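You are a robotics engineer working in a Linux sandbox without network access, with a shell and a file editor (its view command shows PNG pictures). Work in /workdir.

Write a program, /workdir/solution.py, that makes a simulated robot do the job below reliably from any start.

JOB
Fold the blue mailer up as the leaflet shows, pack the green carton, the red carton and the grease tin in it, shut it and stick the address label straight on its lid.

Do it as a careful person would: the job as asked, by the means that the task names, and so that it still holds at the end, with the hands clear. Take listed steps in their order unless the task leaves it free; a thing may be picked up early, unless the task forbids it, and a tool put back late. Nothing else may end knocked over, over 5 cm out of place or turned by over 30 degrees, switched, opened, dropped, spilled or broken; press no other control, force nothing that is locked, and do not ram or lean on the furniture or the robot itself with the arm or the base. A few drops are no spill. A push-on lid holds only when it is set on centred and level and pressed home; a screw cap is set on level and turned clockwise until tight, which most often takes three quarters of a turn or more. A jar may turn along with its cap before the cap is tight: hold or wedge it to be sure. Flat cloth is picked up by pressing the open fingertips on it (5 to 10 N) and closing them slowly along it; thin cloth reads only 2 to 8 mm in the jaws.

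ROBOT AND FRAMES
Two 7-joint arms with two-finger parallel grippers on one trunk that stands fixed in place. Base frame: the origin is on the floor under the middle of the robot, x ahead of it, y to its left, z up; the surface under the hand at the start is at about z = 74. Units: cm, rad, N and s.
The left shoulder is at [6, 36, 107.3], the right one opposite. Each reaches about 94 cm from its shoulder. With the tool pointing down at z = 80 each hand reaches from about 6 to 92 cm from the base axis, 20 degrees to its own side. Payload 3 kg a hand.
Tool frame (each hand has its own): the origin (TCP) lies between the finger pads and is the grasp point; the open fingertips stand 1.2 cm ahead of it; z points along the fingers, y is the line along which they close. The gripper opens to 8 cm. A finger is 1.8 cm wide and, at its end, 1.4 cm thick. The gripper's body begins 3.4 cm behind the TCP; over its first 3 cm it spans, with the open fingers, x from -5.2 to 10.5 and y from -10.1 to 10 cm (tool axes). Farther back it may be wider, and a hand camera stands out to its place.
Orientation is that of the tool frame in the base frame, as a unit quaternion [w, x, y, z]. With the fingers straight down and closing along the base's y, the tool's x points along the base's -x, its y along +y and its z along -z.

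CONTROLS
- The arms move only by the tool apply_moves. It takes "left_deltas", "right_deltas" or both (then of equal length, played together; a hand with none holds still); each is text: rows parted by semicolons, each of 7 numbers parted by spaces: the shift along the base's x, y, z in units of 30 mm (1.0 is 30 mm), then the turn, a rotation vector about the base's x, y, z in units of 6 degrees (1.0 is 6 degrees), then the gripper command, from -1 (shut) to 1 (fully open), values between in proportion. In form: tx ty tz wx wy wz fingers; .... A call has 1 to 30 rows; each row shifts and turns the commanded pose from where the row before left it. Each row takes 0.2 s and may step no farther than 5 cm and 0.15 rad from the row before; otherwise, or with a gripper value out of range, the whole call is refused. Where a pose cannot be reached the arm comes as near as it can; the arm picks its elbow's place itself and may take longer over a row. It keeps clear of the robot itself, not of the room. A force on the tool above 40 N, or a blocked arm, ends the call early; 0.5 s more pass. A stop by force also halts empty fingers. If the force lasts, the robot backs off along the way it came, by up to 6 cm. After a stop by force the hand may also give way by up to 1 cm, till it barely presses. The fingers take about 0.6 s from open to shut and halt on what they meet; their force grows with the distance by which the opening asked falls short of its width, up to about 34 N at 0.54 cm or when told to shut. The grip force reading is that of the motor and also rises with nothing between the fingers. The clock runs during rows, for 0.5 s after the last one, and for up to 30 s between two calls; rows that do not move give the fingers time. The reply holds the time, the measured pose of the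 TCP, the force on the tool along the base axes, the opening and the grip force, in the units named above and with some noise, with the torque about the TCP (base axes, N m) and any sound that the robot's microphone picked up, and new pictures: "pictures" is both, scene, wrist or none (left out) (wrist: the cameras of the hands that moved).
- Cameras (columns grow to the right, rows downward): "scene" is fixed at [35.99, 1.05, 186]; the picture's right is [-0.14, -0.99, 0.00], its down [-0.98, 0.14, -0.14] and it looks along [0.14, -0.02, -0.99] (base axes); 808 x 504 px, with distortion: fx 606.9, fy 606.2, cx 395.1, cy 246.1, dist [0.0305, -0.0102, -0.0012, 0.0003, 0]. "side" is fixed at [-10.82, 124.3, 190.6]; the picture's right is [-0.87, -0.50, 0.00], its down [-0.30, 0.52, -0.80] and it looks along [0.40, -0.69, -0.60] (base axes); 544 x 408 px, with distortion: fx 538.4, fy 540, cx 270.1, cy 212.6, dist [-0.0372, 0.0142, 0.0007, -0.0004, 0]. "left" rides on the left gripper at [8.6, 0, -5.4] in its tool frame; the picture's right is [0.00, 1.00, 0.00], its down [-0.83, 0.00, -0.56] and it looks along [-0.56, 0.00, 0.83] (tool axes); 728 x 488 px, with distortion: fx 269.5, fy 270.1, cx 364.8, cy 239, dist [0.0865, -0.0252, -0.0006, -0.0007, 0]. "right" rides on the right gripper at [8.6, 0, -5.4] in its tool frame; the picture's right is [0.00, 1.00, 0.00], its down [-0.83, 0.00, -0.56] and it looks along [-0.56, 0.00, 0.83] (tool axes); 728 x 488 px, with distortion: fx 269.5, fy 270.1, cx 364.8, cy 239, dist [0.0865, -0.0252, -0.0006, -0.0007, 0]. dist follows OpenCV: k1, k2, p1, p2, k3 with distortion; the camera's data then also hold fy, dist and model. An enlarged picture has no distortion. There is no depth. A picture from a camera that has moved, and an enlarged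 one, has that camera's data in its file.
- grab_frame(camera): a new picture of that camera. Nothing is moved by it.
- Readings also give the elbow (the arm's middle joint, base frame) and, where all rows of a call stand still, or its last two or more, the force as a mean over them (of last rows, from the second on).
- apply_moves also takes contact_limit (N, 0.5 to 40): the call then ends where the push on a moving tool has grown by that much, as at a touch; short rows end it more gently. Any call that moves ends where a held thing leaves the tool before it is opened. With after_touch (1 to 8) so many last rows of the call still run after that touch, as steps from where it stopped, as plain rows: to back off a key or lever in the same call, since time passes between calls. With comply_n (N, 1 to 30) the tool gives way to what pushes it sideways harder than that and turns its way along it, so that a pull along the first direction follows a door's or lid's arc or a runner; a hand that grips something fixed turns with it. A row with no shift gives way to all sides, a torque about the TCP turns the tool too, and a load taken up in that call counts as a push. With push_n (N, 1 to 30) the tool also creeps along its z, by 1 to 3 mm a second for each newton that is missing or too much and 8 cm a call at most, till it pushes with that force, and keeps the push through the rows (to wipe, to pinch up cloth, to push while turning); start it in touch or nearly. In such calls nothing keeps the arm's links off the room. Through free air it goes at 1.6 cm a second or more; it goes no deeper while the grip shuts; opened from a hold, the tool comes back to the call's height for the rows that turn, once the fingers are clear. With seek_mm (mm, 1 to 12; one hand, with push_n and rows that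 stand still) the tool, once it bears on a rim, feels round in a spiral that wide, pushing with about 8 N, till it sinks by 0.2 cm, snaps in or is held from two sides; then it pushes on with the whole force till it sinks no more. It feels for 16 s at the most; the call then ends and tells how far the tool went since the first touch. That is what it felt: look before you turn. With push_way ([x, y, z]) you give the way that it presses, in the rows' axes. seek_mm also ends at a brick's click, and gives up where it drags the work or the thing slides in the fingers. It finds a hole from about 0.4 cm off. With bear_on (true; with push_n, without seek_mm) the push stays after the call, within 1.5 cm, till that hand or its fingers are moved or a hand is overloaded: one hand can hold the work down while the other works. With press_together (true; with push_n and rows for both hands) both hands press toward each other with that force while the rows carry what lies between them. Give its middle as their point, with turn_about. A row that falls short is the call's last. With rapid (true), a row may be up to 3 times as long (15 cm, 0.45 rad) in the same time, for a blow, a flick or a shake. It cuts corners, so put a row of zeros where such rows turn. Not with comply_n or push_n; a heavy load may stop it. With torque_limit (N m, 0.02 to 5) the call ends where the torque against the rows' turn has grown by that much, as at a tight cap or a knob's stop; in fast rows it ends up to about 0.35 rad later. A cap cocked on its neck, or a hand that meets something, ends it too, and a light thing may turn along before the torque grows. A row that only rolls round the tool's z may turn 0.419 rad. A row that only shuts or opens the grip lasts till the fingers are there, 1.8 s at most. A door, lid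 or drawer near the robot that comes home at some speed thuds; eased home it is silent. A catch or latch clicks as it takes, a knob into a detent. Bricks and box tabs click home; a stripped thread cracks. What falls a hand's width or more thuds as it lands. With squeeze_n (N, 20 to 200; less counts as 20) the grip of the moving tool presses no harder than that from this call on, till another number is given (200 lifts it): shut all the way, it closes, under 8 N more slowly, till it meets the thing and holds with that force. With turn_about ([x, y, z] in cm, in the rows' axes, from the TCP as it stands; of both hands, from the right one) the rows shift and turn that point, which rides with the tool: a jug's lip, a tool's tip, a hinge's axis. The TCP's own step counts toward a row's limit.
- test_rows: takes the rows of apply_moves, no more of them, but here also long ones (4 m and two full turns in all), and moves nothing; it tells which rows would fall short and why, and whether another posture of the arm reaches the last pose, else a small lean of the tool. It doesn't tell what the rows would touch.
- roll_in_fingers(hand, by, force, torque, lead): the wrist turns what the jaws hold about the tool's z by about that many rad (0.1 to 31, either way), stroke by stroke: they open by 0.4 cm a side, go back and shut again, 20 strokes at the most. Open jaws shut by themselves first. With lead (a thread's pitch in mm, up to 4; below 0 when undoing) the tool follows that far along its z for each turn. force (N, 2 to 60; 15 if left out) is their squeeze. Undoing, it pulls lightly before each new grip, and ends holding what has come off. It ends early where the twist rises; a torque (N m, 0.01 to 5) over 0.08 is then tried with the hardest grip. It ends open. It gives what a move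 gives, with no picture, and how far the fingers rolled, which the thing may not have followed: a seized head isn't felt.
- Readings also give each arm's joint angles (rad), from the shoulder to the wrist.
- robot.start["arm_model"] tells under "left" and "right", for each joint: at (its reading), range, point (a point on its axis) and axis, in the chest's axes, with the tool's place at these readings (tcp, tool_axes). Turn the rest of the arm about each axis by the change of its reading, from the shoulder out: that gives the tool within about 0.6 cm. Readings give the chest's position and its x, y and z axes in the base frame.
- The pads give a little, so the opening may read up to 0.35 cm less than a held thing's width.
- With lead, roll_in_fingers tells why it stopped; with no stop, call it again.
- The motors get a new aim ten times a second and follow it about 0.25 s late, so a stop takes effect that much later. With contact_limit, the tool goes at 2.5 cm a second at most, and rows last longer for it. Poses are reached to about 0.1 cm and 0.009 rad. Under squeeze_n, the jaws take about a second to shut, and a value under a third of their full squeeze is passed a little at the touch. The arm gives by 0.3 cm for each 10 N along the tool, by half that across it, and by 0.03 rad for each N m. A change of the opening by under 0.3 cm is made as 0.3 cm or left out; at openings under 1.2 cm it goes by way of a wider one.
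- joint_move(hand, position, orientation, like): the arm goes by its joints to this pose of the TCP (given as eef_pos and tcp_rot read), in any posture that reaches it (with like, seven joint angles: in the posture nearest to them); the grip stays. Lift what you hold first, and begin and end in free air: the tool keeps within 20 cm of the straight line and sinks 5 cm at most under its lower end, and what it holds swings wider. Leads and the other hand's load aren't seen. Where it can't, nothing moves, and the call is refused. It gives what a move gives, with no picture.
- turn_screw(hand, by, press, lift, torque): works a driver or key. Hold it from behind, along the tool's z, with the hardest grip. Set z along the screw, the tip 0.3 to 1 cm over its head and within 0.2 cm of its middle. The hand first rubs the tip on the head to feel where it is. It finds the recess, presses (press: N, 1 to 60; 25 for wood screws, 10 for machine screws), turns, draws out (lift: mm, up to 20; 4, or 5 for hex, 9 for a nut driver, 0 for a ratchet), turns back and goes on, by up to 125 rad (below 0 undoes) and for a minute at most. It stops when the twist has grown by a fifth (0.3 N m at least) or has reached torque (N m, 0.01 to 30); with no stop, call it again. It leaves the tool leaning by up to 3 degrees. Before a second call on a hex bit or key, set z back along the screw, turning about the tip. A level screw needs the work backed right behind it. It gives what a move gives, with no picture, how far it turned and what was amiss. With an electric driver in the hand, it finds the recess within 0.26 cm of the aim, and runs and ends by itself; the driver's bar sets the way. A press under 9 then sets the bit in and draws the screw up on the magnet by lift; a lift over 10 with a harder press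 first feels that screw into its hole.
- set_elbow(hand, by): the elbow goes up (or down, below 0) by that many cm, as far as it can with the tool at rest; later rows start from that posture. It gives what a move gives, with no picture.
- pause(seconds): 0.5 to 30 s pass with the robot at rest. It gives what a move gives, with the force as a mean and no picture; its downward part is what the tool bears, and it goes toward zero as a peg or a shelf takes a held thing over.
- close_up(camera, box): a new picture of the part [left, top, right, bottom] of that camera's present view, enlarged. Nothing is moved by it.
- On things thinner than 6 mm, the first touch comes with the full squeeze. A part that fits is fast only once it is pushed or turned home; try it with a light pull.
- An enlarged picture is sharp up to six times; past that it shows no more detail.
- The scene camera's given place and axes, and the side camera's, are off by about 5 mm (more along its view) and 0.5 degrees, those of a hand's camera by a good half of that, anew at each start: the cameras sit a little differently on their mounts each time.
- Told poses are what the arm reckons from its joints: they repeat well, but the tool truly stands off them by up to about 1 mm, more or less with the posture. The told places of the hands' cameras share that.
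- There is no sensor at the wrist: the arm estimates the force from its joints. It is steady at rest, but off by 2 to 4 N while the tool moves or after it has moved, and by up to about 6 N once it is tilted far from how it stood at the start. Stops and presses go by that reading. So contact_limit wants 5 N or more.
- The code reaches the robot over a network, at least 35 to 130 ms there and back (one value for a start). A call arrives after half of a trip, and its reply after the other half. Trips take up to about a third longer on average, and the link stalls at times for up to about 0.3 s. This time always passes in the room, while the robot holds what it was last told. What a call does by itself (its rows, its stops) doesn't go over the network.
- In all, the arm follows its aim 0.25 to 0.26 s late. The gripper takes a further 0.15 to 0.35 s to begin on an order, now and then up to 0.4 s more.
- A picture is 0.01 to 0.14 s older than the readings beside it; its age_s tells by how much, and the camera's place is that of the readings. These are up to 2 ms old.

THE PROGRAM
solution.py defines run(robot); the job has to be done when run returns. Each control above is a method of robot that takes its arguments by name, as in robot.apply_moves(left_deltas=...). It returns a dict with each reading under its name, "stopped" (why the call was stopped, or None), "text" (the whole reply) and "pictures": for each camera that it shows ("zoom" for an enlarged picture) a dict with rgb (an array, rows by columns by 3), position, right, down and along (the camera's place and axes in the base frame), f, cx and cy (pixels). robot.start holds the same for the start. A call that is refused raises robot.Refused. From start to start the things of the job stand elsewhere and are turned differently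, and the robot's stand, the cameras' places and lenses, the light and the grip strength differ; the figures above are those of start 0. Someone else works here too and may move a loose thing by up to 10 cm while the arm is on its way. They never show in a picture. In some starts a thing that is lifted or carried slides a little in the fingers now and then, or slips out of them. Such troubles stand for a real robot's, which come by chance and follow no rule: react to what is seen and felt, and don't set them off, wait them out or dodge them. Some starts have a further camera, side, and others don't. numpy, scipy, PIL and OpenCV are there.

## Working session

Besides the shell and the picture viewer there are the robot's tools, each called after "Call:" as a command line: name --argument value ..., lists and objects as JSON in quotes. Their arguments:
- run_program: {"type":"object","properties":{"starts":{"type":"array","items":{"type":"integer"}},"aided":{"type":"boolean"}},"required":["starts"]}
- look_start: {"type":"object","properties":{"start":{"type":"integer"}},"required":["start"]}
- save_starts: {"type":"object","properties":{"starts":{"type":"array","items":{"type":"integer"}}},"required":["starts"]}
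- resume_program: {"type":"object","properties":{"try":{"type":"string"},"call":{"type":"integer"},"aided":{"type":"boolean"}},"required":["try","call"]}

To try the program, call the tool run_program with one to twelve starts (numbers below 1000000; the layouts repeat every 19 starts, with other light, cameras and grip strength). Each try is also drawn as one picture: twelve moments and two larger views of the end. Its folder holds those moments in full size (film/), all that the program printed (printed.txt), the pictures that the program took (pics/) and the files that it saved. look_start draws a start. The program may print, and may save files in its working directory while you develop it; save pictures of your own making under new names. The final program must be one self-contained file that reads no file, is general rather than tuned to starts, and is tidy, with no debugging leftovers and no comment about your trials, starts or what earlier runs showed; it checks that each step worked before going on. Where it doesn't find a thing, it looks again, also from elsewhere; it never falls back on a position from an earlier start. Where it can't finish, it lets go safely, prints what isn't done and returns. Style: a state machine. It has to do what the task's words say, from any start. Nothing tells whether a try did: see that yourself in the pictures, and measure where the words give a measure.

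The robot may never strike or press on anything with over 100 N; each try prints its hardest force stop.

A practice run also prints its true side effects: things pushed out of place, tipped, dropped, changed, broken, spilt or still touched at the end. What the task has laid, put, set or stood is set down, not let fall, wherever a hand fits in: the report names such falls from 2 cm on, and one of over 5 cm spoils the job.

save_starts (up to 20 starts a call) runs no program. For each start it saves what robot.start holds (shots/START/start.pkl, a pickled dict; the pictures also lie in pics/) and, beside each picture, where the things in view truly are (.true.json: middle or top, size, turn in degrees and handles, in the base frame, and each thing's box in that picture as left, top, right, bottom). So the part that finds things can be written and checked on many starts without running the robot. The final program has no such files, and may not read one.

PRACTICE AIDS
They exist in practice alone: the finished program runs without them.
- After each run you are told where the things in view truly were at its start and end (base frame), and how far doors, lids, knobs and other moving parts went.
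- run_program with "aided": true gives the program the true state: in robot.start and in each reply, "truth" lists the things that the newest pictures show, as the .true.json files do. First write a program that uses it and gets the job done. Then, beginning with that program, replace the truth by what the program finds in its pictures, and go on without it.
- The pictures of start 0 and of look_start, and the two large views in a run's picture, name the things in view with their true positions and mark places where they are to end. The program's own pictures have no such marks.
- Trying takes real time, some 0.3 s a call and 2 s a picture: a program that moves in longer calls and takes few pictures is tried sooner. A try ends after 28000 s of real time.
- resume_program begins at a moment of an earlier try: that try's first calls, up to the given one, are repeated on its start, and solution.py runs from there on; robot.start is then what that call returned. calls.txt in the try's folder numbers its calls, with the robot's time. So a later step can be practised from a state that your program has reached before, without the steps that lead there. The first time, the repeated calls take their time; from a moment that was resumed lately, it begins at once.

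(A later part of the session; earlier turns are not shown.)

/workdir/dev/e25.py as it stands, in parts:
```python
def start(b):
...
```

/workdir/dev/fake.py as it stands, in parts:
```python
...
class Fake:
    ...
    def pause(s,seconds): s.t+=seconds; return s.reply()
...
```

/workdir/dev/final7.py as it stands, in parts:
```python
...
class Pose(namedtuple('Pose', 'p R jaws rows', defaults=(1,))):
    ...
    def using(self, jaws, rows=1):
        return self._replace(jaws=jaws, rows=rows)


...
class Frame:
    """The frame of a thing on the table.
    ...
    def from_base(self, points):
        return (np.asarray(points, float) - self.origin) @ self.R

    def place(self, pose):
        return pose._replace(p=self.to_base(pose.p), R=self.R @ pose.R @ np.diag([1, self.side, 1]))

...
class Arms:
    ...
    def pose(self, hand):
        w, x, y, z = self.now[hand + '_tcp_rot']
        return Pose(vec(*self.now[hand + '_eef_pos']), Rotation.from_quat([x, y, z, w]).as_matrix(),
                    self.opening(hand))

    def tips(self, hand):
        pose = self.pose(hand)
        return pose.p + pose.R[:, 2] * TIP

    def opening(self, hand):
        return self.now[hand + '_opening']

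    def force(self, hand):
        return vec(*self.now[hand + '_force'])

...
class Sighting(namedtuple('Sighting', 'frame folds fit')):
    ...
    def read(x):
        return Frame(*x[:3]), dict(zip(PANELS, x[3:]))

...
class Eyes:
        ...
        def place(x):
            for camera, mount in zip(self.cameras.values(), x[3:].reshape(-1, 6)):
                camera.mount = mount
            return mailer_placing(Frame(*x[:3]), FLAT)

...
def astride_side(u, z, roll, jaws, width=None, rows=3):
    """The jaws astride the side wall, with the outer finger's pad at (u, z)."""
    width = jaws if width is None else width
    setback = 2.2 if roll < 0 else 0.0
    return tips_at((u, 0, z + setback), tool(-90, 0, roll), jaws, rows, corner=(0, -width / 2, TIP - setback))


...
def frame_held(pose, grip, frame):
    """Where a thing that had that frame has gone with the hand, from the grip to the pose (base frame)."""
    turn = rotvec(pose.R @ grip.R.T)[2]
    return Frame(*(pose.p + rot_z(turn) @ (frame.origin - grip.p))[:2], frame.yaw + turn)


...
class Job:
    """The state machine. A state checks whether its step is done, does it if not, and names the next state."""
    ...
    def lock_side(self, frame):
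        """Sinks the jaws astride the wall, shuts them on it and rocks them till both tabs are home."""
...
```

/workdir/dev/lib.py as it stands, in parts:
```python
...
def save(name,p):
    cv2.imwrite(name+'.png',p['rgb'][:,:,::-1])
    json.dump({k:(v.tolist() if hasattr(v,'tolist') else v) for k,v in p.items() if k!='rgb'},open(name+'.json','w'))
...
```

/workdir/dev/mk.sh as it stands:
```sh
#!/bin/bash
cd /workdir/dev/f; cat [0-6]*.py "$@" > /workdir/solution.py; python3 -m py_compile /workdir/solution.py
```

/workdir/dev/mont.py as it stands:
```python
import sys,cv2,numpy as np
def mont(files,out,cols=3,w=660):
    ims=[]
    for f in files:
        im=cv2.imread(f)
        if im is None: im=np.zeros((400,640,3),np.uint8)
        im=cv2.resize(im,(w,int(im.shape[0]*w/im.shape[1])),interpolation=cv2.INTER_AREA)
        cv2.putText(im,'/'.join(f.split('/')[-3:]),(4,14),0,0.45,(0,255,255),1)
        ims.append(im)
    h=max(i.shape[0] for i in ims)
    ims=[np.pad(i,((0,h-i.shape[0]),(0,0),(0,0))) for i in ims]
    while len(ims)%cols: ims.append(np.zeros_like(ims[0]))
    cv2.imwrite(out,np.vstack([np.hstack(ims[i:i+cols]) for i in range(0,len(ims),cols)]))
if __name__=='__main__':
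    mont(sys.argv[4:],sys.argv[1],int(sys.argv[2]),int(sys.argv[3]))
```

View /workdir/v/m1.png

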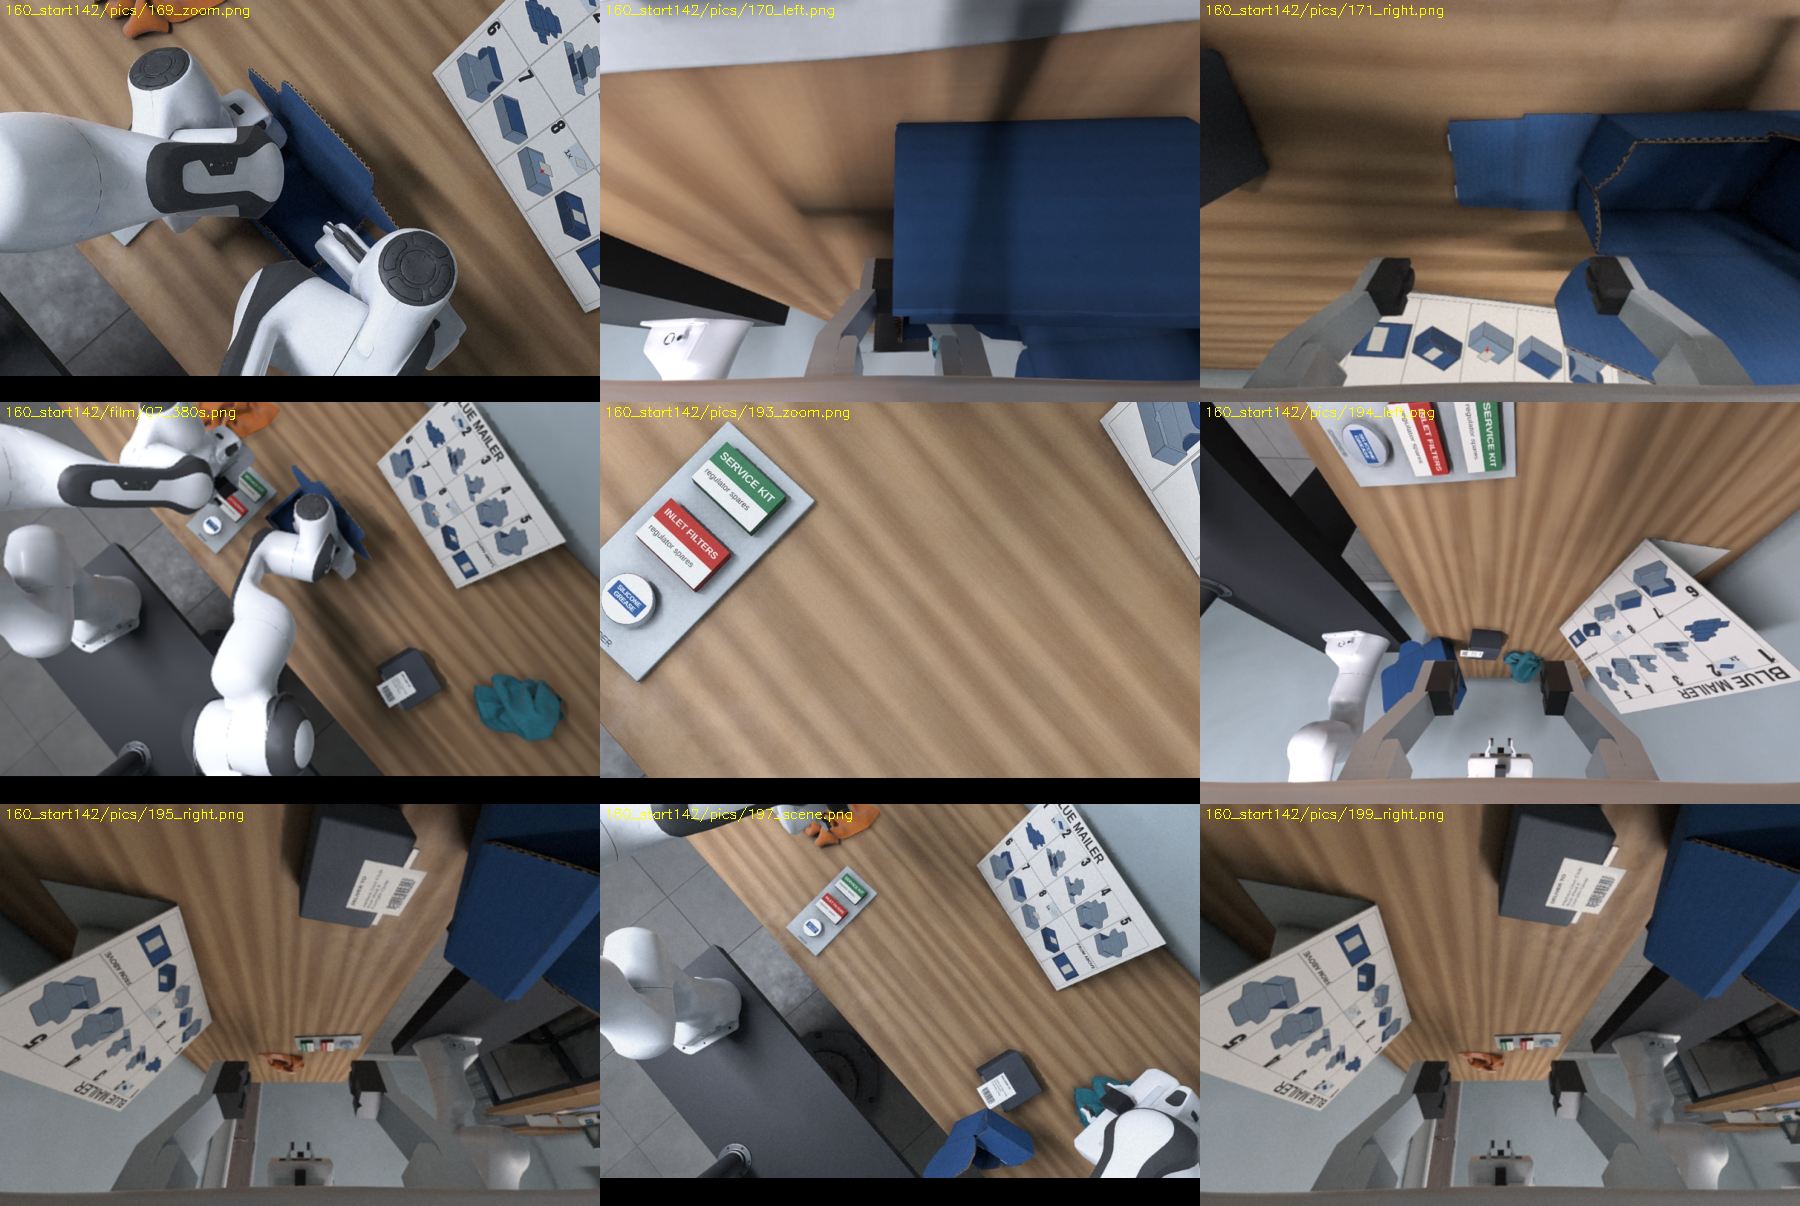

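```bash
cd /workdir; cat > dev/f/x4.py <<'E'

def run(robot):
    from PIL import Image
    robot.start.update(robot.pause(seconds=0.5))
    job = Job(robot); A = job.arms
    F0 = Frame(0, 0, -90)
    frame = frame_held(A.pose('right'), F0.place(astride_side(11.6, 5.6, 15, 7)), F0)
    print(frame.x, frame.y, frame.yaw)
    A.aim['right'] = A.aim['right'].using(7)
    n = [0]
    def snap():
        for c in ('right', 'left'):
            Image.fromarray(robot.grab_frame(camera=c)['pictures'][c]['rgb']).save(f's{n[0]:02d}_{c}.png')
        n[0] += 1
    go = job.go
    def go2(frame, work=None, aid=None, **k):
        for w in ([work] if isinstance(work, Pose) else work):
            go(frame, w, **k)
            print(n[0], 'o%.2f' % A.opening('right'), A.force('right'), 'clicks', A.clicks, frame.from_base(A.tips('right')).round(2))
            snap()
    job.go = go2
    snap()
    job.lock_side(frame)
E
dev/mk.sh x4.py
```

```text
(no output)
```

Call:
resume_program --try "runs/160_start142" --call 149

```text
start 142: the program ran to its end; ended at 400 s after 60 calls; force stops 0; side effects: none; picture: runs/161_start142/film.png
truly, at the start (base frame, cm): blue mailer middle [46.0, 3.1, 74.1], turned -100.0 degrees; green carton middle [55.3, 35.2, 75.6], turned -85.0 degrees; blue mailer inside top [46.4, 3.0, 74.3], turned -100.0 degrees; red carton middle [47.5, 34.5, 75.6], turned -85.0 degrees; grease tin middle [39.9, 33.9, 75.6], turned -85.0 degrees; address label middle [47.0, -31.1, 81.5], turned -101.0 degrees; blue mailer right back ear middle [52.8, -10.3, 74.1], turned to 0.0 degrees (shut 90.0, open 0.0); blue mailer right outer wall middle [43.8, -10.0, 74.1], turned to -0.0 degrees (shut 90.0, open 0.0); order board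 middle [47.3, 34.5, 74.4], turned -85.0 degrees; blue mailer right wall top middle [43.1, -13.8, 74.1], turned to 0.0 degrees (shut 90.0, open 0.0); blue mailer right lid wing middle [61.9, -11.1, 74.1], turned to 0.0 degrees (shut 90.0, open 0.0); blue mailer right inner wall middle [42.5, -17.4, 74.1], turned to 0.0 degrees (shut 90.0, open 0.0); label feeder middle [51.2, -31.9, 77.7], turned -101.0 degrees; blue mailer back wall middle [55.0, 1.5, 74.1], turned to -0.0 degrees (shut 90.0, open 0.0); blue mailer left inner wall middle [49.5, 23.6, 74.1], turned to 0.0 degrees (shut 90.0, open 0.0); blue mailer lid middle [63.8, 0.0, 74.1], turned to -0.0 degrees (shut 90.0, open 0.0)
truly, at the end (base frame, cm): blue mailer middle [57.6, 15.9, 74.1], turned -90.0 degrees; green carton middle [55.3, 35.2, 75.6], turned -85.0 degrees; blue mailer inside top [58.0, 15.9, 74.3], turned -90.0 degrees; red carton middle [47.5, 34.5, 75.6], turned -85.0 degrees; grease tin middle [39.9, 33.9, 75.6], turned -85.0 degrees; address label middle [47.0, -31.1, 81.5], turned -101.0 degrees; blue mailer left wall top middle [57.6, 25.5, 81.1], turned to 80.5 degrees (shut 90.0, open 0.0); blue mailer right lid wing middle [63.5, 4.7, 86.5], turned to 1.3 degrees (shut 90.0, open 0.0); blue mailer left lid wing middle [63.4, 27.2, 86.5], turned to 0.0 degrees (shut 90.0, open 0.0); blue mailer left front ear middle [54.4, 25.4, 77.5], turned to 89.5 degrees (shut 90.0, open 0.0); order board middle [47.3, 34.5, 74.4], turned -85.0 degrees; blue mailer right wall top middle [57.7, 6.4, 81.1], turned to 81.1 degrees (shut 90.0, open 0.0); blue mailer left outer wall middle [57.6, 25.8, 77.6], turned to 89.7 degrees (shut 90.0, open 0.0); blue mailer left inner wall middle [57.6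, 25.1, 77.8], turned to 98.8 degrees (shut 90.0, open 0.0); blue mailer right front ear middle [54.5, 6.4, 77.5], turned to 89.5 degrees (shut 90.0, open 0.0); blue mailer right outer wall middle [57.7, 6.1, 77.6], turned to 89.7 degrees (shut 90.0, open 0.0)
truly, parts that move: blue mailer right back ear turns from 90 (shut) to 0 (open) degrees: 0 at the start, -1.2 to 141.8 on the way, 89.5 at the end; blue mailer right outer wall turns from 90 (shut) to 0 (open) degrees: -0 at the start, -0 to 90.4 on the way, 89.7 at the end; blue mailer right wall top turns from 90 (shut) to 0 (open) degrees: 0 at the start, -0.1 to 93.2 on the way, 81.1 at the end; blue mailer right lid wing turns from 90 (shut) to 0 (open) degrees: 0 at the start, 0 to 4.1 on the way, 1.3 at the end; blue mailer right inner wall turns from 90 (shut) to 0 (open) degrees: 0 at the start, -0.1 to 102.4 on the way, 98.3 at the end; blue mailer back wall turns from 90 (shut) to 0 (open) degrees: -0 at the start, -0 to 91.1 on the way, 88.7 at the end; blue mailer left inner wall turns from 90 (shut) to 0 (open) degrees: 0 at the start, 0 to 108.9 on the way, 98.8 at the end; blue mailer lid turns from 90 (shut) to 0 (open) degrees: -0 at the start, -0 to 12.7 on the way, 0.8 at the end
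57.39833793420477 16.000489364339398 -89.78783735387258
1 o6.24 [-1.7  0.4  0.7] clicks 0 [8.08 0.01 6.26]
2 o5.46 [-1.  -0.6  3.1] clicks 0 [7.95 0.03 6.29]
3 o5.42 [-3.7  0.1  7.8] clicks 0 [7.72 0.09 5.34]
4 o5.42 [-1.6  0.9 -0.2] clicks 0 [ 7.62 -0.02  3.13]
5 o4.72 [-4.1  1.3  0.1] clicks 0 [ 7.79 -0.    3.19]
6 o3.59 [-3.5  1.1 -1.1] clicks 0 [8.21 0.   3.11]
7 o3.00 [-2.1  1.2 -0.3] clicks 0 [8.69 0.03 3.13]
8 o2.07 [-3.4  0.5 -1.2] clicks 0 [9.08 0.01 3.12]
9 o0.94 [-3.3  0.1  2.3] clicks 0 [9.23 0.04 3.22]
10 o0.94 [-0.8  1.5  1.9] clicks 0 [ 9.5  -0.02  3.22]
11 o0.94 [-2.2  1.   1.3] clicks 0 [9.6  0.   3.21]
12 o0.97 [-2.2  0.8  0.7] clicks 2 [ 9.61 -0.01  3.22]
13 o1.13 [-1.9 -1.   2. ] clicks 2 [ 9.71 -0.02  3.15]
14 o1.29 [-2.8  0.4  4.4] clicks 2 [9.8  0.03 3.13]
15 o3.20 [-4.  -1.1 -1.1] clicks 2 [9.82 0.01 3.03]
16 o4.49 [-1.3 -0.4 -3.3] clicks 2 [ 9.54 -0.03  4.45]
17 o4.49 [-0.8  1.4 -0.6] clicks 2 [10.1  -1.01  9.18]
18 o4.49 [-2.3  1.3 -0.8] clicks 2 [16.98 -3.09 10.96]
19 o4.49 [-1.7  1.9 -0.9] clicks 2 [23.03 -6.02 19.9 ]
```

```bash
cd /workdir; python3 - <<'E'
s=open('dev/f/x4.py').read()
s=s.replace("    robot.start.update(robot.pause(seconds=0.5))\n","")
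s=s.replace("for w in ([work] if isinstance(work, Pose) else work):","for w in [work]:")
s=s.replace("    snap()\n    job.lock","    job.lock")
s=s.replace("for c in ('right', 'left'):","for c in ('right',):")
open('dev/f/x4.py','w').write(s)
E
dev/mk.sh x4.py; python3 dev/mont.py v/m1.png 5 380 $(ls runs/161_start142/s*_right.png)
```

```text
(no output)
```

Call:
resume_program --try "runs/160_start142" --call 149

```text
start 142: the program ran to its end; ended at 385 s after 14 calls; force stops 0; side effects: none; picture: runs/162_start142/film.png
truly, at the start (base frame, cm): blue mailer middle [46.0, 3.1, 74.1], turned -100.0 degrees; green carton middle [55.3, 35.2, 75.6], turned -85.0 degrees; blue mailer inside top [46.4, 3.0, 74.3], turned -100.0 degrees; red carton middle [47.5, 34.5, 75.6], turned -85.0 degrees; grease tin middle [39.9, 33.9, 75.6], turned -85.0 degrees; address label middle [47.0, -31.1, 81.5], turned -101.0 degrees; blue mailer right back ear middle [52.8, -10.3, 74.1], turned to 0.0 degrees (shut 90.0, open 0.0); blue mailer right outer wall middle [43.8, -10.0, 74.1], turned to -0.0 degrees (shut 90.0, open 0.0); order board middle [47.3, 34.5, 74.4], turned -85.0 degrees; blue mailer right wall top middle [43.1, -13.8, 74.1], turned to 0.0 degrees (shut 90.0, open 0.0); blue mailer right lid wing middle [61.9, -11.1, 74.1], turned to 0.0 degrees (shut 90.0, open 0.0); blue mailer right inner wall middle [42.5, -17.4, 74.1], turned to 0.0 degrees (shut 90.0, open 0.0); label feeder middle [51.2, -31.9, 77.7], turned -101.0 degrees; blue mailer back wall middle [55.0, 1.5, 74.1], turned to -0.0 degrees (shut 90.0, open 0.0); blue mailer left inner wall middle [49.5, 23.6, 74.1], turned to 0.0 degrees (shut 90.0, open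 0.0); blue mailer lid middle [63.8, 0.0, 74.1], turned to -0.0 degrees (shut 90.0, open 0.0)
truly, at the end (base frame, cm): blue mailer middle [57.7, 16.0, 74.1], turned -90.0 degrees; green carton middle [55.3, 35.2, 75.6], turned -85.0 degrees; blue mailer inside top [58.1, 16.0, 74.3], turned -90.0 degrees; red carton middle [47.5, 34.5, 75.6], turned -85.0 degrees; grease tin middle [39.9, 33.9, 75.6], turned -85.0 degrees; address label middle [47.0, -31.1, 81.5], turned -101.0 degrees; blue mailer left wall top middle [57.6, 25.5, 81.1], turned to 80.6 degrees (shut 90.0, open 0.0); blue mailer left lid wing middle [63.5, 27.3, 86.5], turned to 0.1 degrees (shut 90.0, open 0.0); blue mailer right lid wing middle [63.7, 4.8, 86.5], turned to 1.2 degrees (shut 90.0, open 0.0); order board middle [47.3, 34.5, 74.4], turned -85.0 degrees; blue mailer right wall top middle [57.8, 6.5, 81.1], turned to 79.6 degrees (shut 90.0, open 0.0); blue mailer left outer wall middle [57.6, 25.9, 77.6], turned to 89.7 degrees (shut 90.0, open 0.0); blue mailer left inner wall middle [57.6, 25.2, 77.8], turned to 98.7 degrees (shut 90.0, open 0.0); blue mailer right front ear middle [54.6, 6.5, 77.5], turned to 89.5 degrees (shut 90.0, open 0.0); blue mailer tuck flap middle [63.7, 16.1, 95.1], turned to 1.1 degrees (shut 90.0, open 0.0); blue mailer left back ear middle [60.9, 25.6, 77.5], turned to 89.5 degrees (shut 90.0, open 0.0)
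truly, parts that move: blue mailer right back ear turns from 90 (shut) to 0 (open) degrees: 0 at the start, 0 to 90 on the way, 89.5 at the end; blue mailer right outer wall turns from 90 (shut) to 0 (open) degrees: -0 at the start, -0 to 90.4 on the way, 89.7 at the end; blue mailer right wall top turns from 90 (shut) to 0 (open) degrees: 0 at the start, 0 to 88.2 on the way, 79.6 at the end; blue mailer right lid wing turns from 90 (shut) to 0 (open) degrees: 0 at the start, 0 to 1.4 on the way, 1.2 at the end; blue mailer right inner wall turns from 90 (shut) to 0 (open) degrees: 0 at the start, 0 to 107.7 on the way, 99.7 at the end; blue mailer back wall turns from 90 (shut) to 0 (open) degrees: -0 at the start, -0 to 89.1 on the way, 88.7 at the end; blue mailer left inner wall turns from 90 (shut) to 0 (open) degrees: 0 at the start, 0 to 98.9 on the way, 98.7 at the end; blue mailer lid turns from 90 (shut) to 0 (open) degrees: -0 at the start, -0 to 0.8 on the way, 0.5 at the end
57.39833793420477 15.990489364339396 -89.78783735387258
0 o5.42 [-2.   0.7 -0.7] clicks 0 [ 7.64 -0.03  3.16]
1 o2.30 [-2.5  1.5  0. ] clicks 0 [9.03 0.01 3.17]
2 o0.90 [-3.3  1.2  1.1] clicks 0 [9.19 0.01 3.26]
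3 o0.90 [-3.1  1.2  0.9] clicks 0 [9.42 0.01 3.28]
4 o1.29 [-1.5  0.3  3.5] clicks 2 [9.77 0.07 3.21]
5 o3.24 [-2.   0.1 -0.5] clicks 2 [ 9.86 -0.01  3.01]
6 o4.52 [-1.   1.8 -0.5] clicks 2 [23.01 -6.13 19.92]
```

```bash
cd /workdir; tail -16 runs/162_start142/calls.txt | tr '\n' ';'; cat > dev/f/x5.py <<'E'

def run(robot):
    from PIL import Image
    print(robot.start['text'][:1800])
    for c in ('scene','side','left','right'):
        try: Image.fromarray(robot.grab_frame(camera=c)['pictures'][c]['rgb']).save(f'at_{c}.png')
        except Exception as e: print(e)
E
cp dev/f/x5.py solution.py
```

```text
148 361.1 s apply_moves;149 363.1 s apply_moves;150 367.1 s apply_moves;151 367.1 s grab_frame;152 371.4 s apply_moves;153 371.5 s grab_frame;154 374.0 s apply_moves;155 374.1 s grab_frame;156 375.5 s apply_moves;157 375.5 s grab_frame;158 378.7 s apply_moves;159 378.8 s grab_frame;160 381.5 s apply_moves;161 381.6 s grab_frame;162 384.9 s apply_moves;163 385.0 s grab_frame;
```

Call:
resume_program --try "runs/160_start142" --call 150

```text
start 142: the program ran to its end; ended at 369 s after 4 calls; force stops 0; side effects: order box right side is still touched; order box right inner is still touched; order box right roll is still touched; picture: runs/163_start142/film.png
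truly, at the start (base frame, cm): blue mailer middle [46.0, 3.1, 74.1], turned -100.0 degrees; green carton middle [55.3, 35.2, 75.6], turned -85.0 degrees; blue mailer inside top [46.4, 3.0, 74.3], turned -100.0 degrees; red carton middle [47.5, 34.5, 75.6], turned -85.0 degrees; grease tin middle [39.9, 33.9, 75.6], turned -85.0 degrees; address label middle [47.0, -31.1, 81.5], turned -101.0 degrees; blue mailer right back ear middle [52.8, -10.3, 74.1], turned to 0.0 degrees (shut 90.0, open 0.0); blue mailer right outer wall middle [43.8, -10.0, 74.1], turned to -0.0 degrees (shut 90.0, open 0.0); order board middle [47.3, 34.5, 74.4], turned -85.0 degrees; blue mailer right wall top middle [43.1, -13.8, 74.1], turned to 0.0 degrees (shut 90.0, open 0.0); blue mailer right lid wing middle [61.9, -11.1, 74.1], turned to 0.0 degrees (shut 90.0, open 0.0); blue mailer right inner wall middle [42.5, -17.4, 74.1], turned to 0.0 degrees (shut 90.0, open 0.0); label feeder middle [51.2, -31.9, 77.7], turned -101.0 degrees; blue mailer back wall middle [55.0, 1.5, 74.1], turned to -0.0 degrees (shut 90.0, open 0.0); blue mailer left inner wall middle [49.5, 23.6, 74.1], turned to 0.0 degrees (shut 90.0, open 0.0); blue mailer lid middle [63.8, 0.0, 74.1], turned to -0.0 degrees (shut 90.0, open 0.0)
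truly, at the end (base frame, cm): blue mailer middle [57.6, 16.8, 77.7], turned -90.0 degrees; green carton middle [55.3, 35.2, 75.6], turned -85.0 degrees; blue mailer inside top [58.0, 16.7, 77.8], turned -90.0 degrees; red carton middle [47.5, 34.5, 75.6], turned -85.0 degrees; grease tin middle [39.9, 33.9, 75.6], turned -85.0 degrees; address label middle [47.0, -31.1, 81.5], turned -101.0 degrees; blue mailer right inner wall middle [57.7, 8.2, 79.9], turned to 89.8 degrees (shut 90.0, open 0.0); blue mailer right outer wall middle [57.7, 6.2, 77.9], turned to 86.7 degrees (shut 90.0, open 0.0); blue mailer right front ear middle [54.5, 6.7, 78.0], turned to 89.2 degrees (shut 90.0, open 0.0); blue mailer right wall top middle [57.7, 5.1, 81.4], turned to 53.1 degrees (shut 90.0, open 0.0); blue mailer front wall middle [51.9, 15.7, 80.9], turned to 89.3 degrees (shut 90.0, open 0.0); blue mailer back wall middle [63.3, 15.8, 81.0], turned to 89.1 degrees (shut 90.0, open 0.0); blue mailer right lid wing middle [63.4, 2.3, 86.0], turned to 1.4 degrees (shut 90.0, open 0.0); blue mailer lid middle [63.4, 13.0, 89.5], turned to 0.7 degrees (shut 90.0, open 0.0); blue mailer left front ear middle [54.4, 24.8, 83.7], turned to 89.5 degrees (shut 90.0, open 0.0); blue mailer left wall top middle [57.5, 23.7, 87.2], turned to 80.4 degrees (shut 90.0, open 0.0)
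truly, parts that move: blue mailer right back ear turns from 90 (shut) to 0 (open) degrees: 0 at the start, 0 to 89.2 on the way, 89.2 at the end; blue mailer right outer wall turns from 90 (shut) to 0 (open) degrees: -0 at the start, -0 to 86.7 on the way, 86.7 at the end; blue mailer right wall top turns from 90 (shut) to 0 (open) degrees: 0 at the start, 0 to 88.2 on the way, 53.1 at the end; blue mailer right lid wing turns from 90 (shut) to 0 (open) degrees: 0 at the start, 0 to 1.4 on the way, 1.4 at the end; blue mailer right inner wall turns from 90 (shut) to 0 (open) degrees: 0 at the start, 0 to 91.2 on the way, 89.8 at the end; blue mailer back wall turns from 90 (shut) to 0 (open) degrees: -0 at the start, -0 to 89.1 on the way, 89.1 at the end; blue mailer left inner wall turns from 90 (shut) to 0 (open) degrees: 0 at the start, 0 to 0 on the way, 0 at the end; blue mailer lid turns from 90 (shut) to 0 (open) degrees: -0 at the start, -0 to 0.8 on the way, 0.7 at the end
clock: 367.8
left_eef_pos: [46.78, 31.49, 94.6]
left_tcp_rot: [0.133, 0.696, 0.694, -0.128]
left_force: [-0.9, 0.3, -1.8]
left_torque: [-0.18, -0.13, 0.1]
left_opening: 3.98
left_grip_force: 0.0
left_joint angles: [0.623, -0.239, -0.627, 2.672, 0.37, 0.688, -1.852]
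left_elbow: [8.0, 40.5, 139.58]
right_eef_pos: [57.46, 8.35, 78.27]
right_tcp_rot: [0.004, -0.003, 1.0, 0.0]
right_force: [-3.2, 1.5, -0.6]
right_torque: [0.05, -0.29, 0.0]
right_opening: 5.5
right_grip_force: 2.7
right_joint angles: [1.105, 0.867, -0.449, 1.641, 0.501, 0.745, 0.419]
right_elbow: [22.21, -11.81, 122.09]
right joints allow a turn about the tool's z of: [1.92, -4.712]
chest position: [-0.01, -0.0, 107.29]
chest axes: [[1.0, 0.0, 0.0], [0.0, 1.0, 0.0], [0.0, 0.0, 1.0]]
```

View /workdir/v/m1.png

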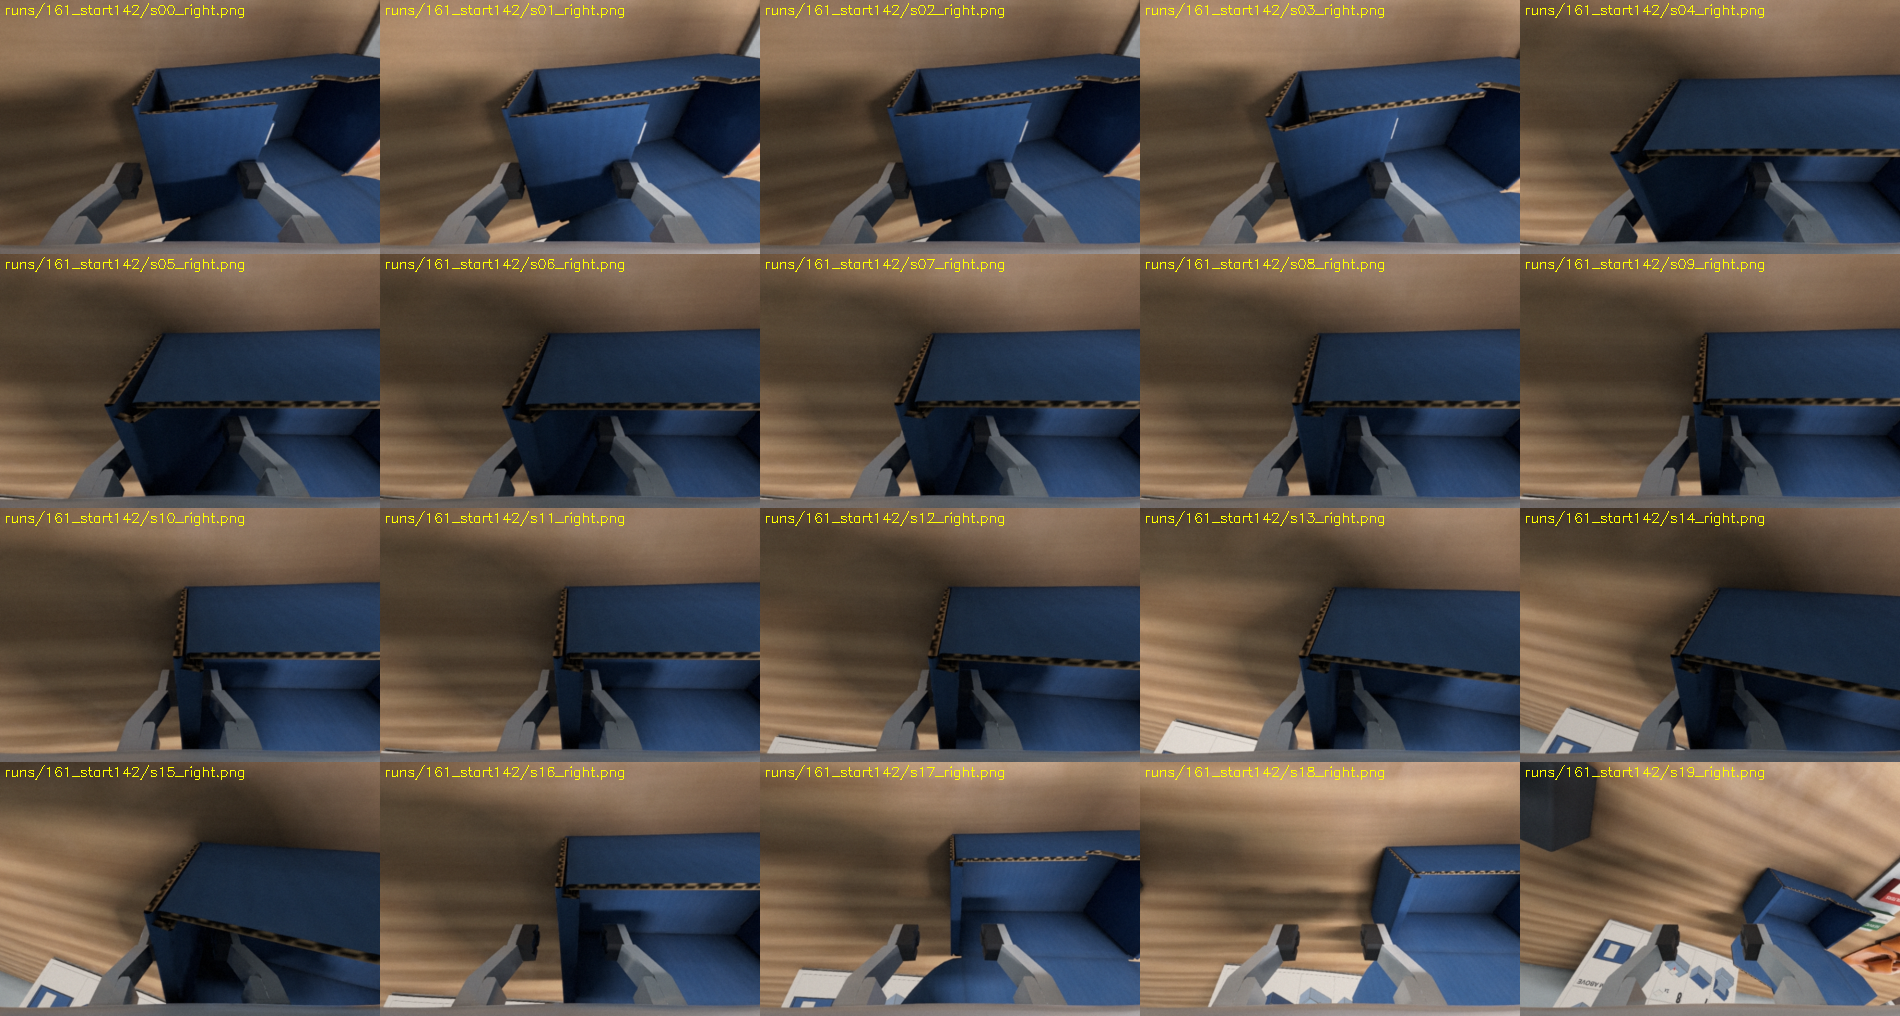

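```bash
cd /workdir; python3 dev/mont.py v/m1.png 2 800 runs/163_start142/at_*.png runs/162_start142/s00_right.png
```

```text
(no output)
```

View /workdir/v/m1.png

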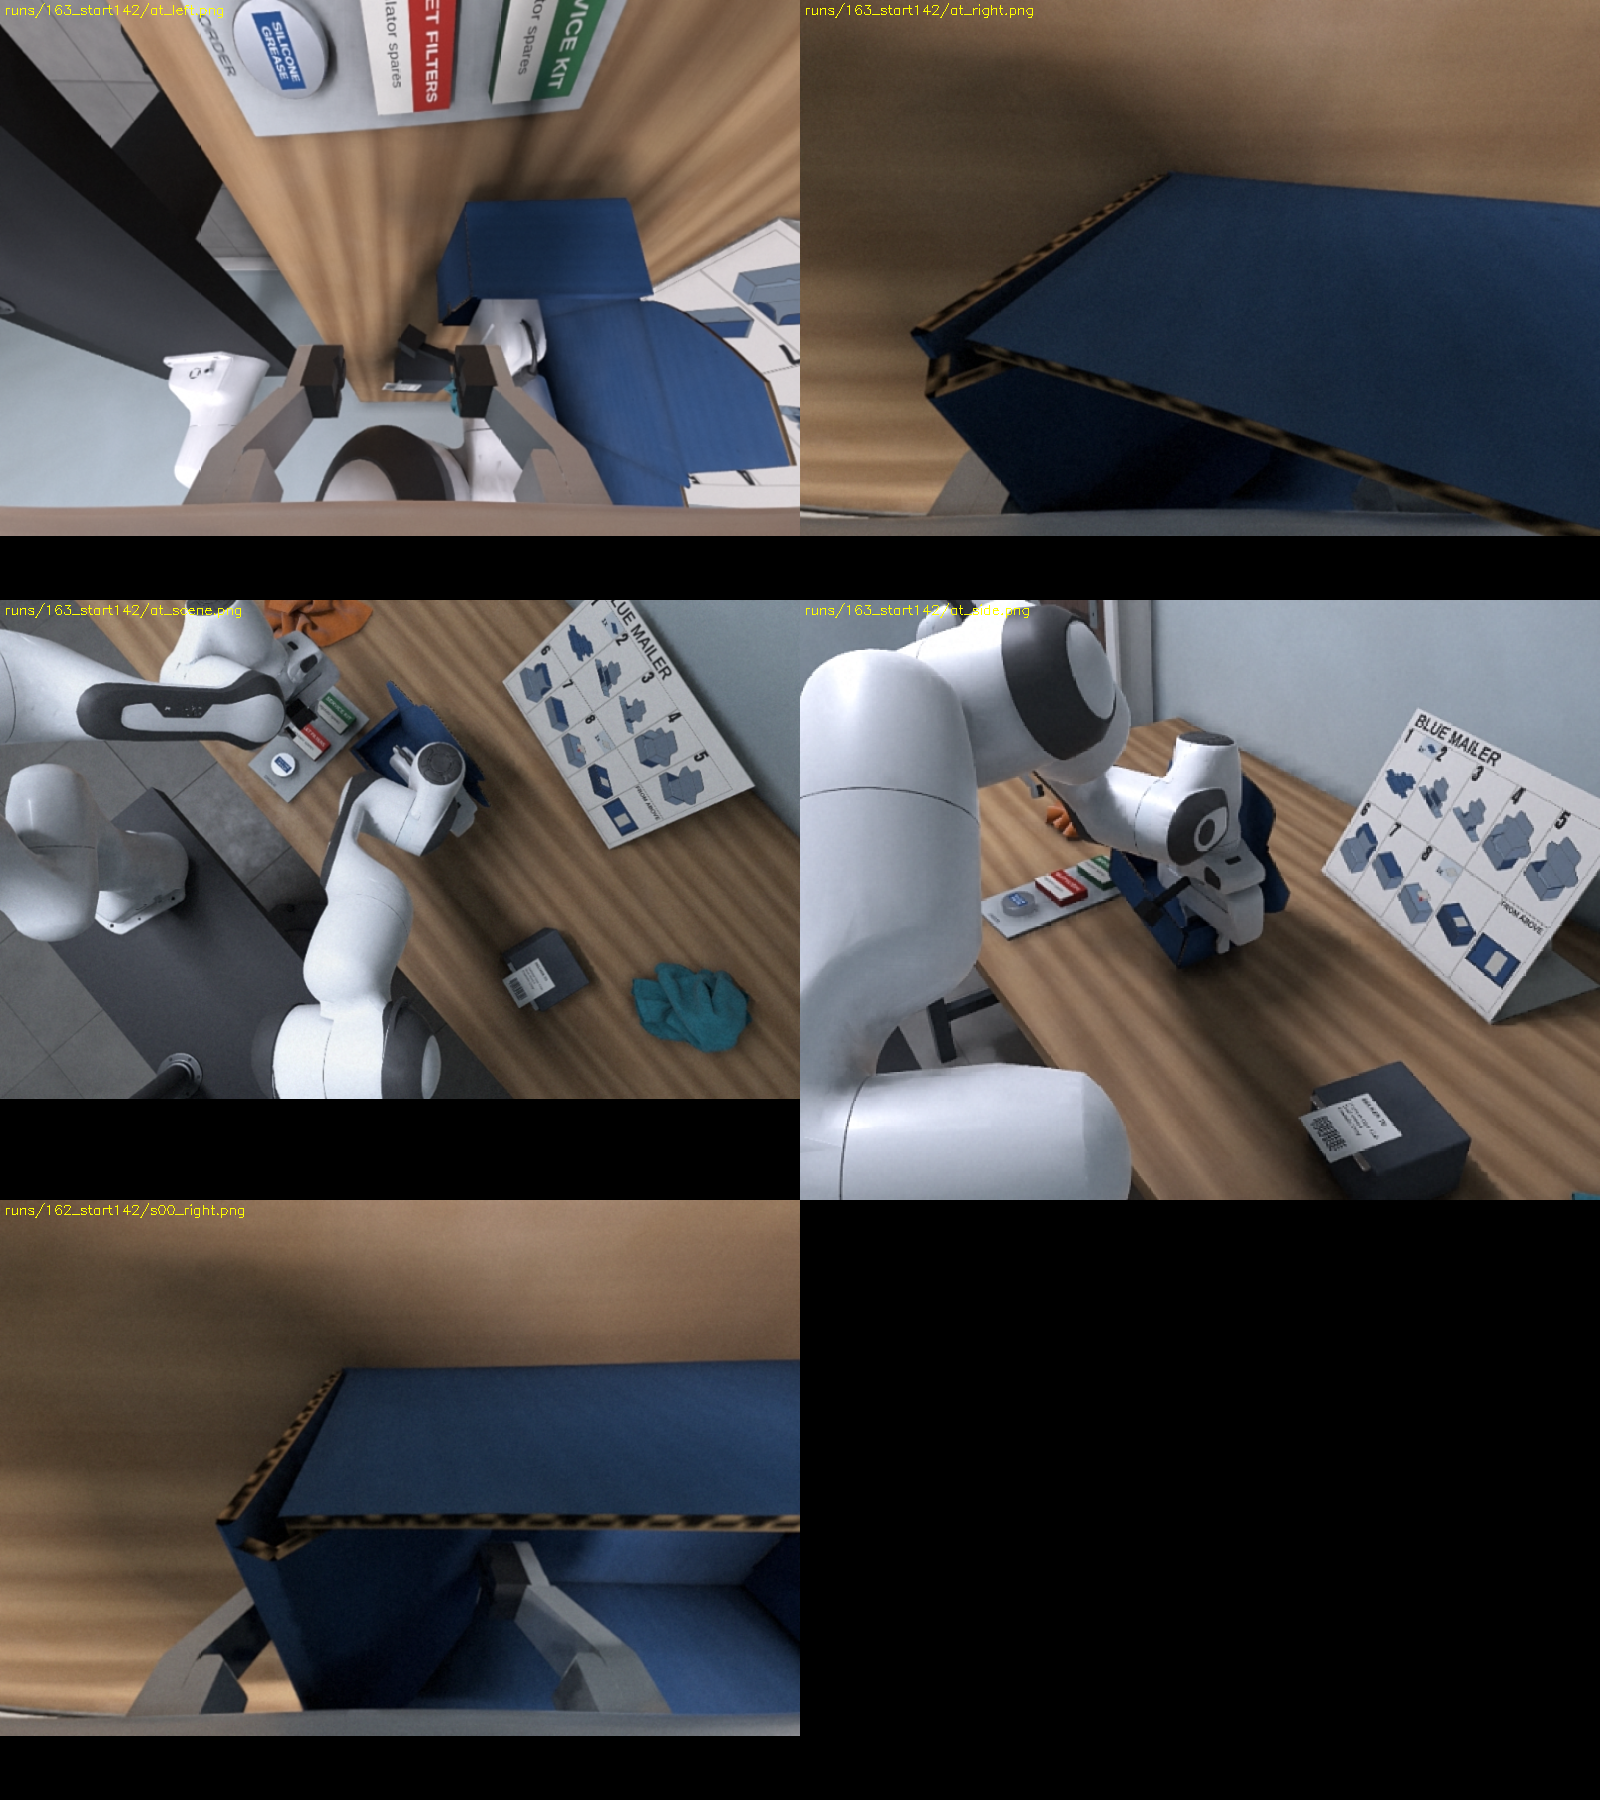

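Call:
resume_program --try "runs/160_start142" --call 152

```text
start 142: the program ran to its end; ended at 373 s after 4 calls; force stops 0; side effects: order box right side is still touched; order box right inner is still touched; order box right roll is still touched; picture: runs/164_start142/film.png
truly, at the start (base frame, cm): blue mailer middle [46.0, 3.1, 74.1], turned -100.0 degrees; green carton middle [55.3, 35.2, 75.6], turned -85.0 degrees; blue mailer inside top [46.4, 3.0, 74.3], turned -100.0 degrees; red carton middle [47.5, 34.5, 75.6], turned -85.0 degrees; grease tin middle [39.9, 33.9, 75.6], turned -85.0 degrees; address label middle [47.0, -31.1, 81.5], turned -101.0 degrees; blue mailer right back ear middle [52.8, -10.3, 74.1], turned to 0.0 degrees (shut 90.0, open 0.0); blue mailer right outer wall middle [43.8, -10.0, 74.1], turned to -0.0 degrees (shut 90.0, open 0.0); order board middle [47.3, 34.5, 74.4], turned -85.0 degrees; blue mailer right wall top middle [43.1, -13.8, 74.1], turned to 0.0 degrees (shut 90.0, open 0.0); blue mailer right lid wing middle [61.9, -11.1, 74.1], turned to 0.0 degrees (shut 90.0, open 0.0); blue mailer right inner wall middle [42.5, -17.4, 74.1], turned to 0.0 degrees (shut 90.0, open 0.0); label feeder middle [51.2, -31.9, 77.7], turned -101.0 degrees; blue mailer back wall middle [55.0, 1.5, 74.1], turned to -0.0 degrees (shut 90.0, open 0.0); blue mailer left inner wall middle [49.5, 23.6, 74.1], turned to 0.0 degrees (shut 90.0, open 0.0); blue mailer lid middle [63.8, 0.0, 74.1], turned to -0.0 degrees (shut 90.0, open 0.0)
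truly, at the end (base frame, cm): blue mailer middle [57.6, 15.6, 79.7], turned -90.0 degrees; green carton middle [55.3, 35.2, 75.6], turned -85.0 degrees; red carton middle [47.5, 34.5, 75.6], turned -85.0 degrees; grease tin middle [39.9, 33.9, 75.6], turned -85.0 degrees; address label middle [47.0, -31.1, 81.5], turned -101.0 degrees; blue mailer right inner wall middle [57.7, 6.4, 79.7], turned to 127.2 degrees (shut 90.0, open 0.0); blue mailer right outer wall middle [57.7, 5.3, 78.1], turned to 89.7 degrees (shut 90.0, open 0.0); blue mailer right front ear middle [54.5, 5.7, 78.1], turned to 89.5 degrees (shut 90.0, open 0.0); blue mailer right wall top middle [57.7, 3.7, 81.4], turned to 29.7 degrees (shut 90.0, open 0.0); blue mailer front wall middle [51.9, 14.0, 82.7], turned to 89.3 degrees (shut 90.0, open 0.0); blue mailer back wall middle [63.3, 14.0, 82.7], turned to 89.2 degrees (shut 90.0, open 0.0); blue mailer right lid wing middle [63.4, -0.1, 85.2], turned to 1.4 degrees (shut 90.0, open 0.0); blue mailer lid middle [63.4, 9.8, 90.6], turned to 0.6 degrees (shut 90.0, open 0.0); blue mailer left front ear middle [54.4, 22.4, 87.2], turned to 89.5 degrees (shut 90.0, open 0.0); blue mailer left outer wall middle [57.6, 22.7, 87.4], turned to 89.7 degrees (shut 90.0, open 0.0); blue mailer left wall top middle [57.6, 20.7, 90.3], turned to 80.4 degrees (shut 90.0, open 0.0)
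truly, parts that move: blue mailer right back ear turns from 90 (shut) to 0 (open) degrees: 0 at the start, 0 to 89.5 on the way, 89.5 at the end; blue mailer right outer wall turns from 90 (shut) to 0 (open) degrees: -0 at the start, -0 to 89.7 on the way, 89.7 at the end; blue mailer right wall top turns from 90 (shut) to 0 (open) degrees: 0 at the start, 0 to 88.2 on the way, 29.7 at the end; blue mailer right lid wing turns from 90 (shut) to 0 (open) degrees: 0 at the start, 0 to 1.4 on the way, 1.4 at the end; blue mailer right inner wall turns from 90 (shut) to 0 (open) degrees: 0 at the start, 0 to 127.2 on the way, 127.2 at the end; blue mailer back wall turns from 90 (shut) to 0 (open) degrees: -0 at the start, -0 to 89.2 on the way, 89.2 at the end; blue mailer left inner wall turns from 90 (shut) to 0 (open) degrees: 0 at the start, 0 to 0 on the way, 0 at the end; blue mailer lid turns from 90 (shut) to 0 (open) degrees: -0 at the start, -0 to 0.8 on the way, 0.6 at the end
clock: 372.1
left_eef_pos: [46.77, 31.49, 94.6]
left_tcp_rot: [0.133, 0.696, 0.694, -0.128]
left_force: [-0.9, 0.3, -1.8]
left_torque: [-0.17, -0.15, 0.11]
left_opening: 3.98
left_grip_force: 0.0
left_joint angles: [0.623, -0.239, -0.627, 2.672, 0.37, 0.688, -1.852]
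left_elbow: [8.0, 40.5, 139.58]
right_eef_pos: [57.44, 6.85, 78.41]
right_tcp_rot: [0.003, -0.003, 1.0, -0.002]
right_force: [-1.0, 1.1, -1.0]
right_torque: [-0.09, -0.01, -0.12]
right_opening: 4.29
right_grip_force: 26.2
right_joint angles: [1.1, 0.841, -0.45, 1.686, 0.499, 0.728, 0.398]
right_elbow: [22.11, -12.21, 122.79]
right joints allow a turn about the tool's z of: [1.92, -4.712]
chest position: [-0.01, -0.0, 107.29]
chest axes: [[1.0, 0.0, 0.0], [0.0, 1.0, 0.0], [0.0, 0.0, 1.0]]
```

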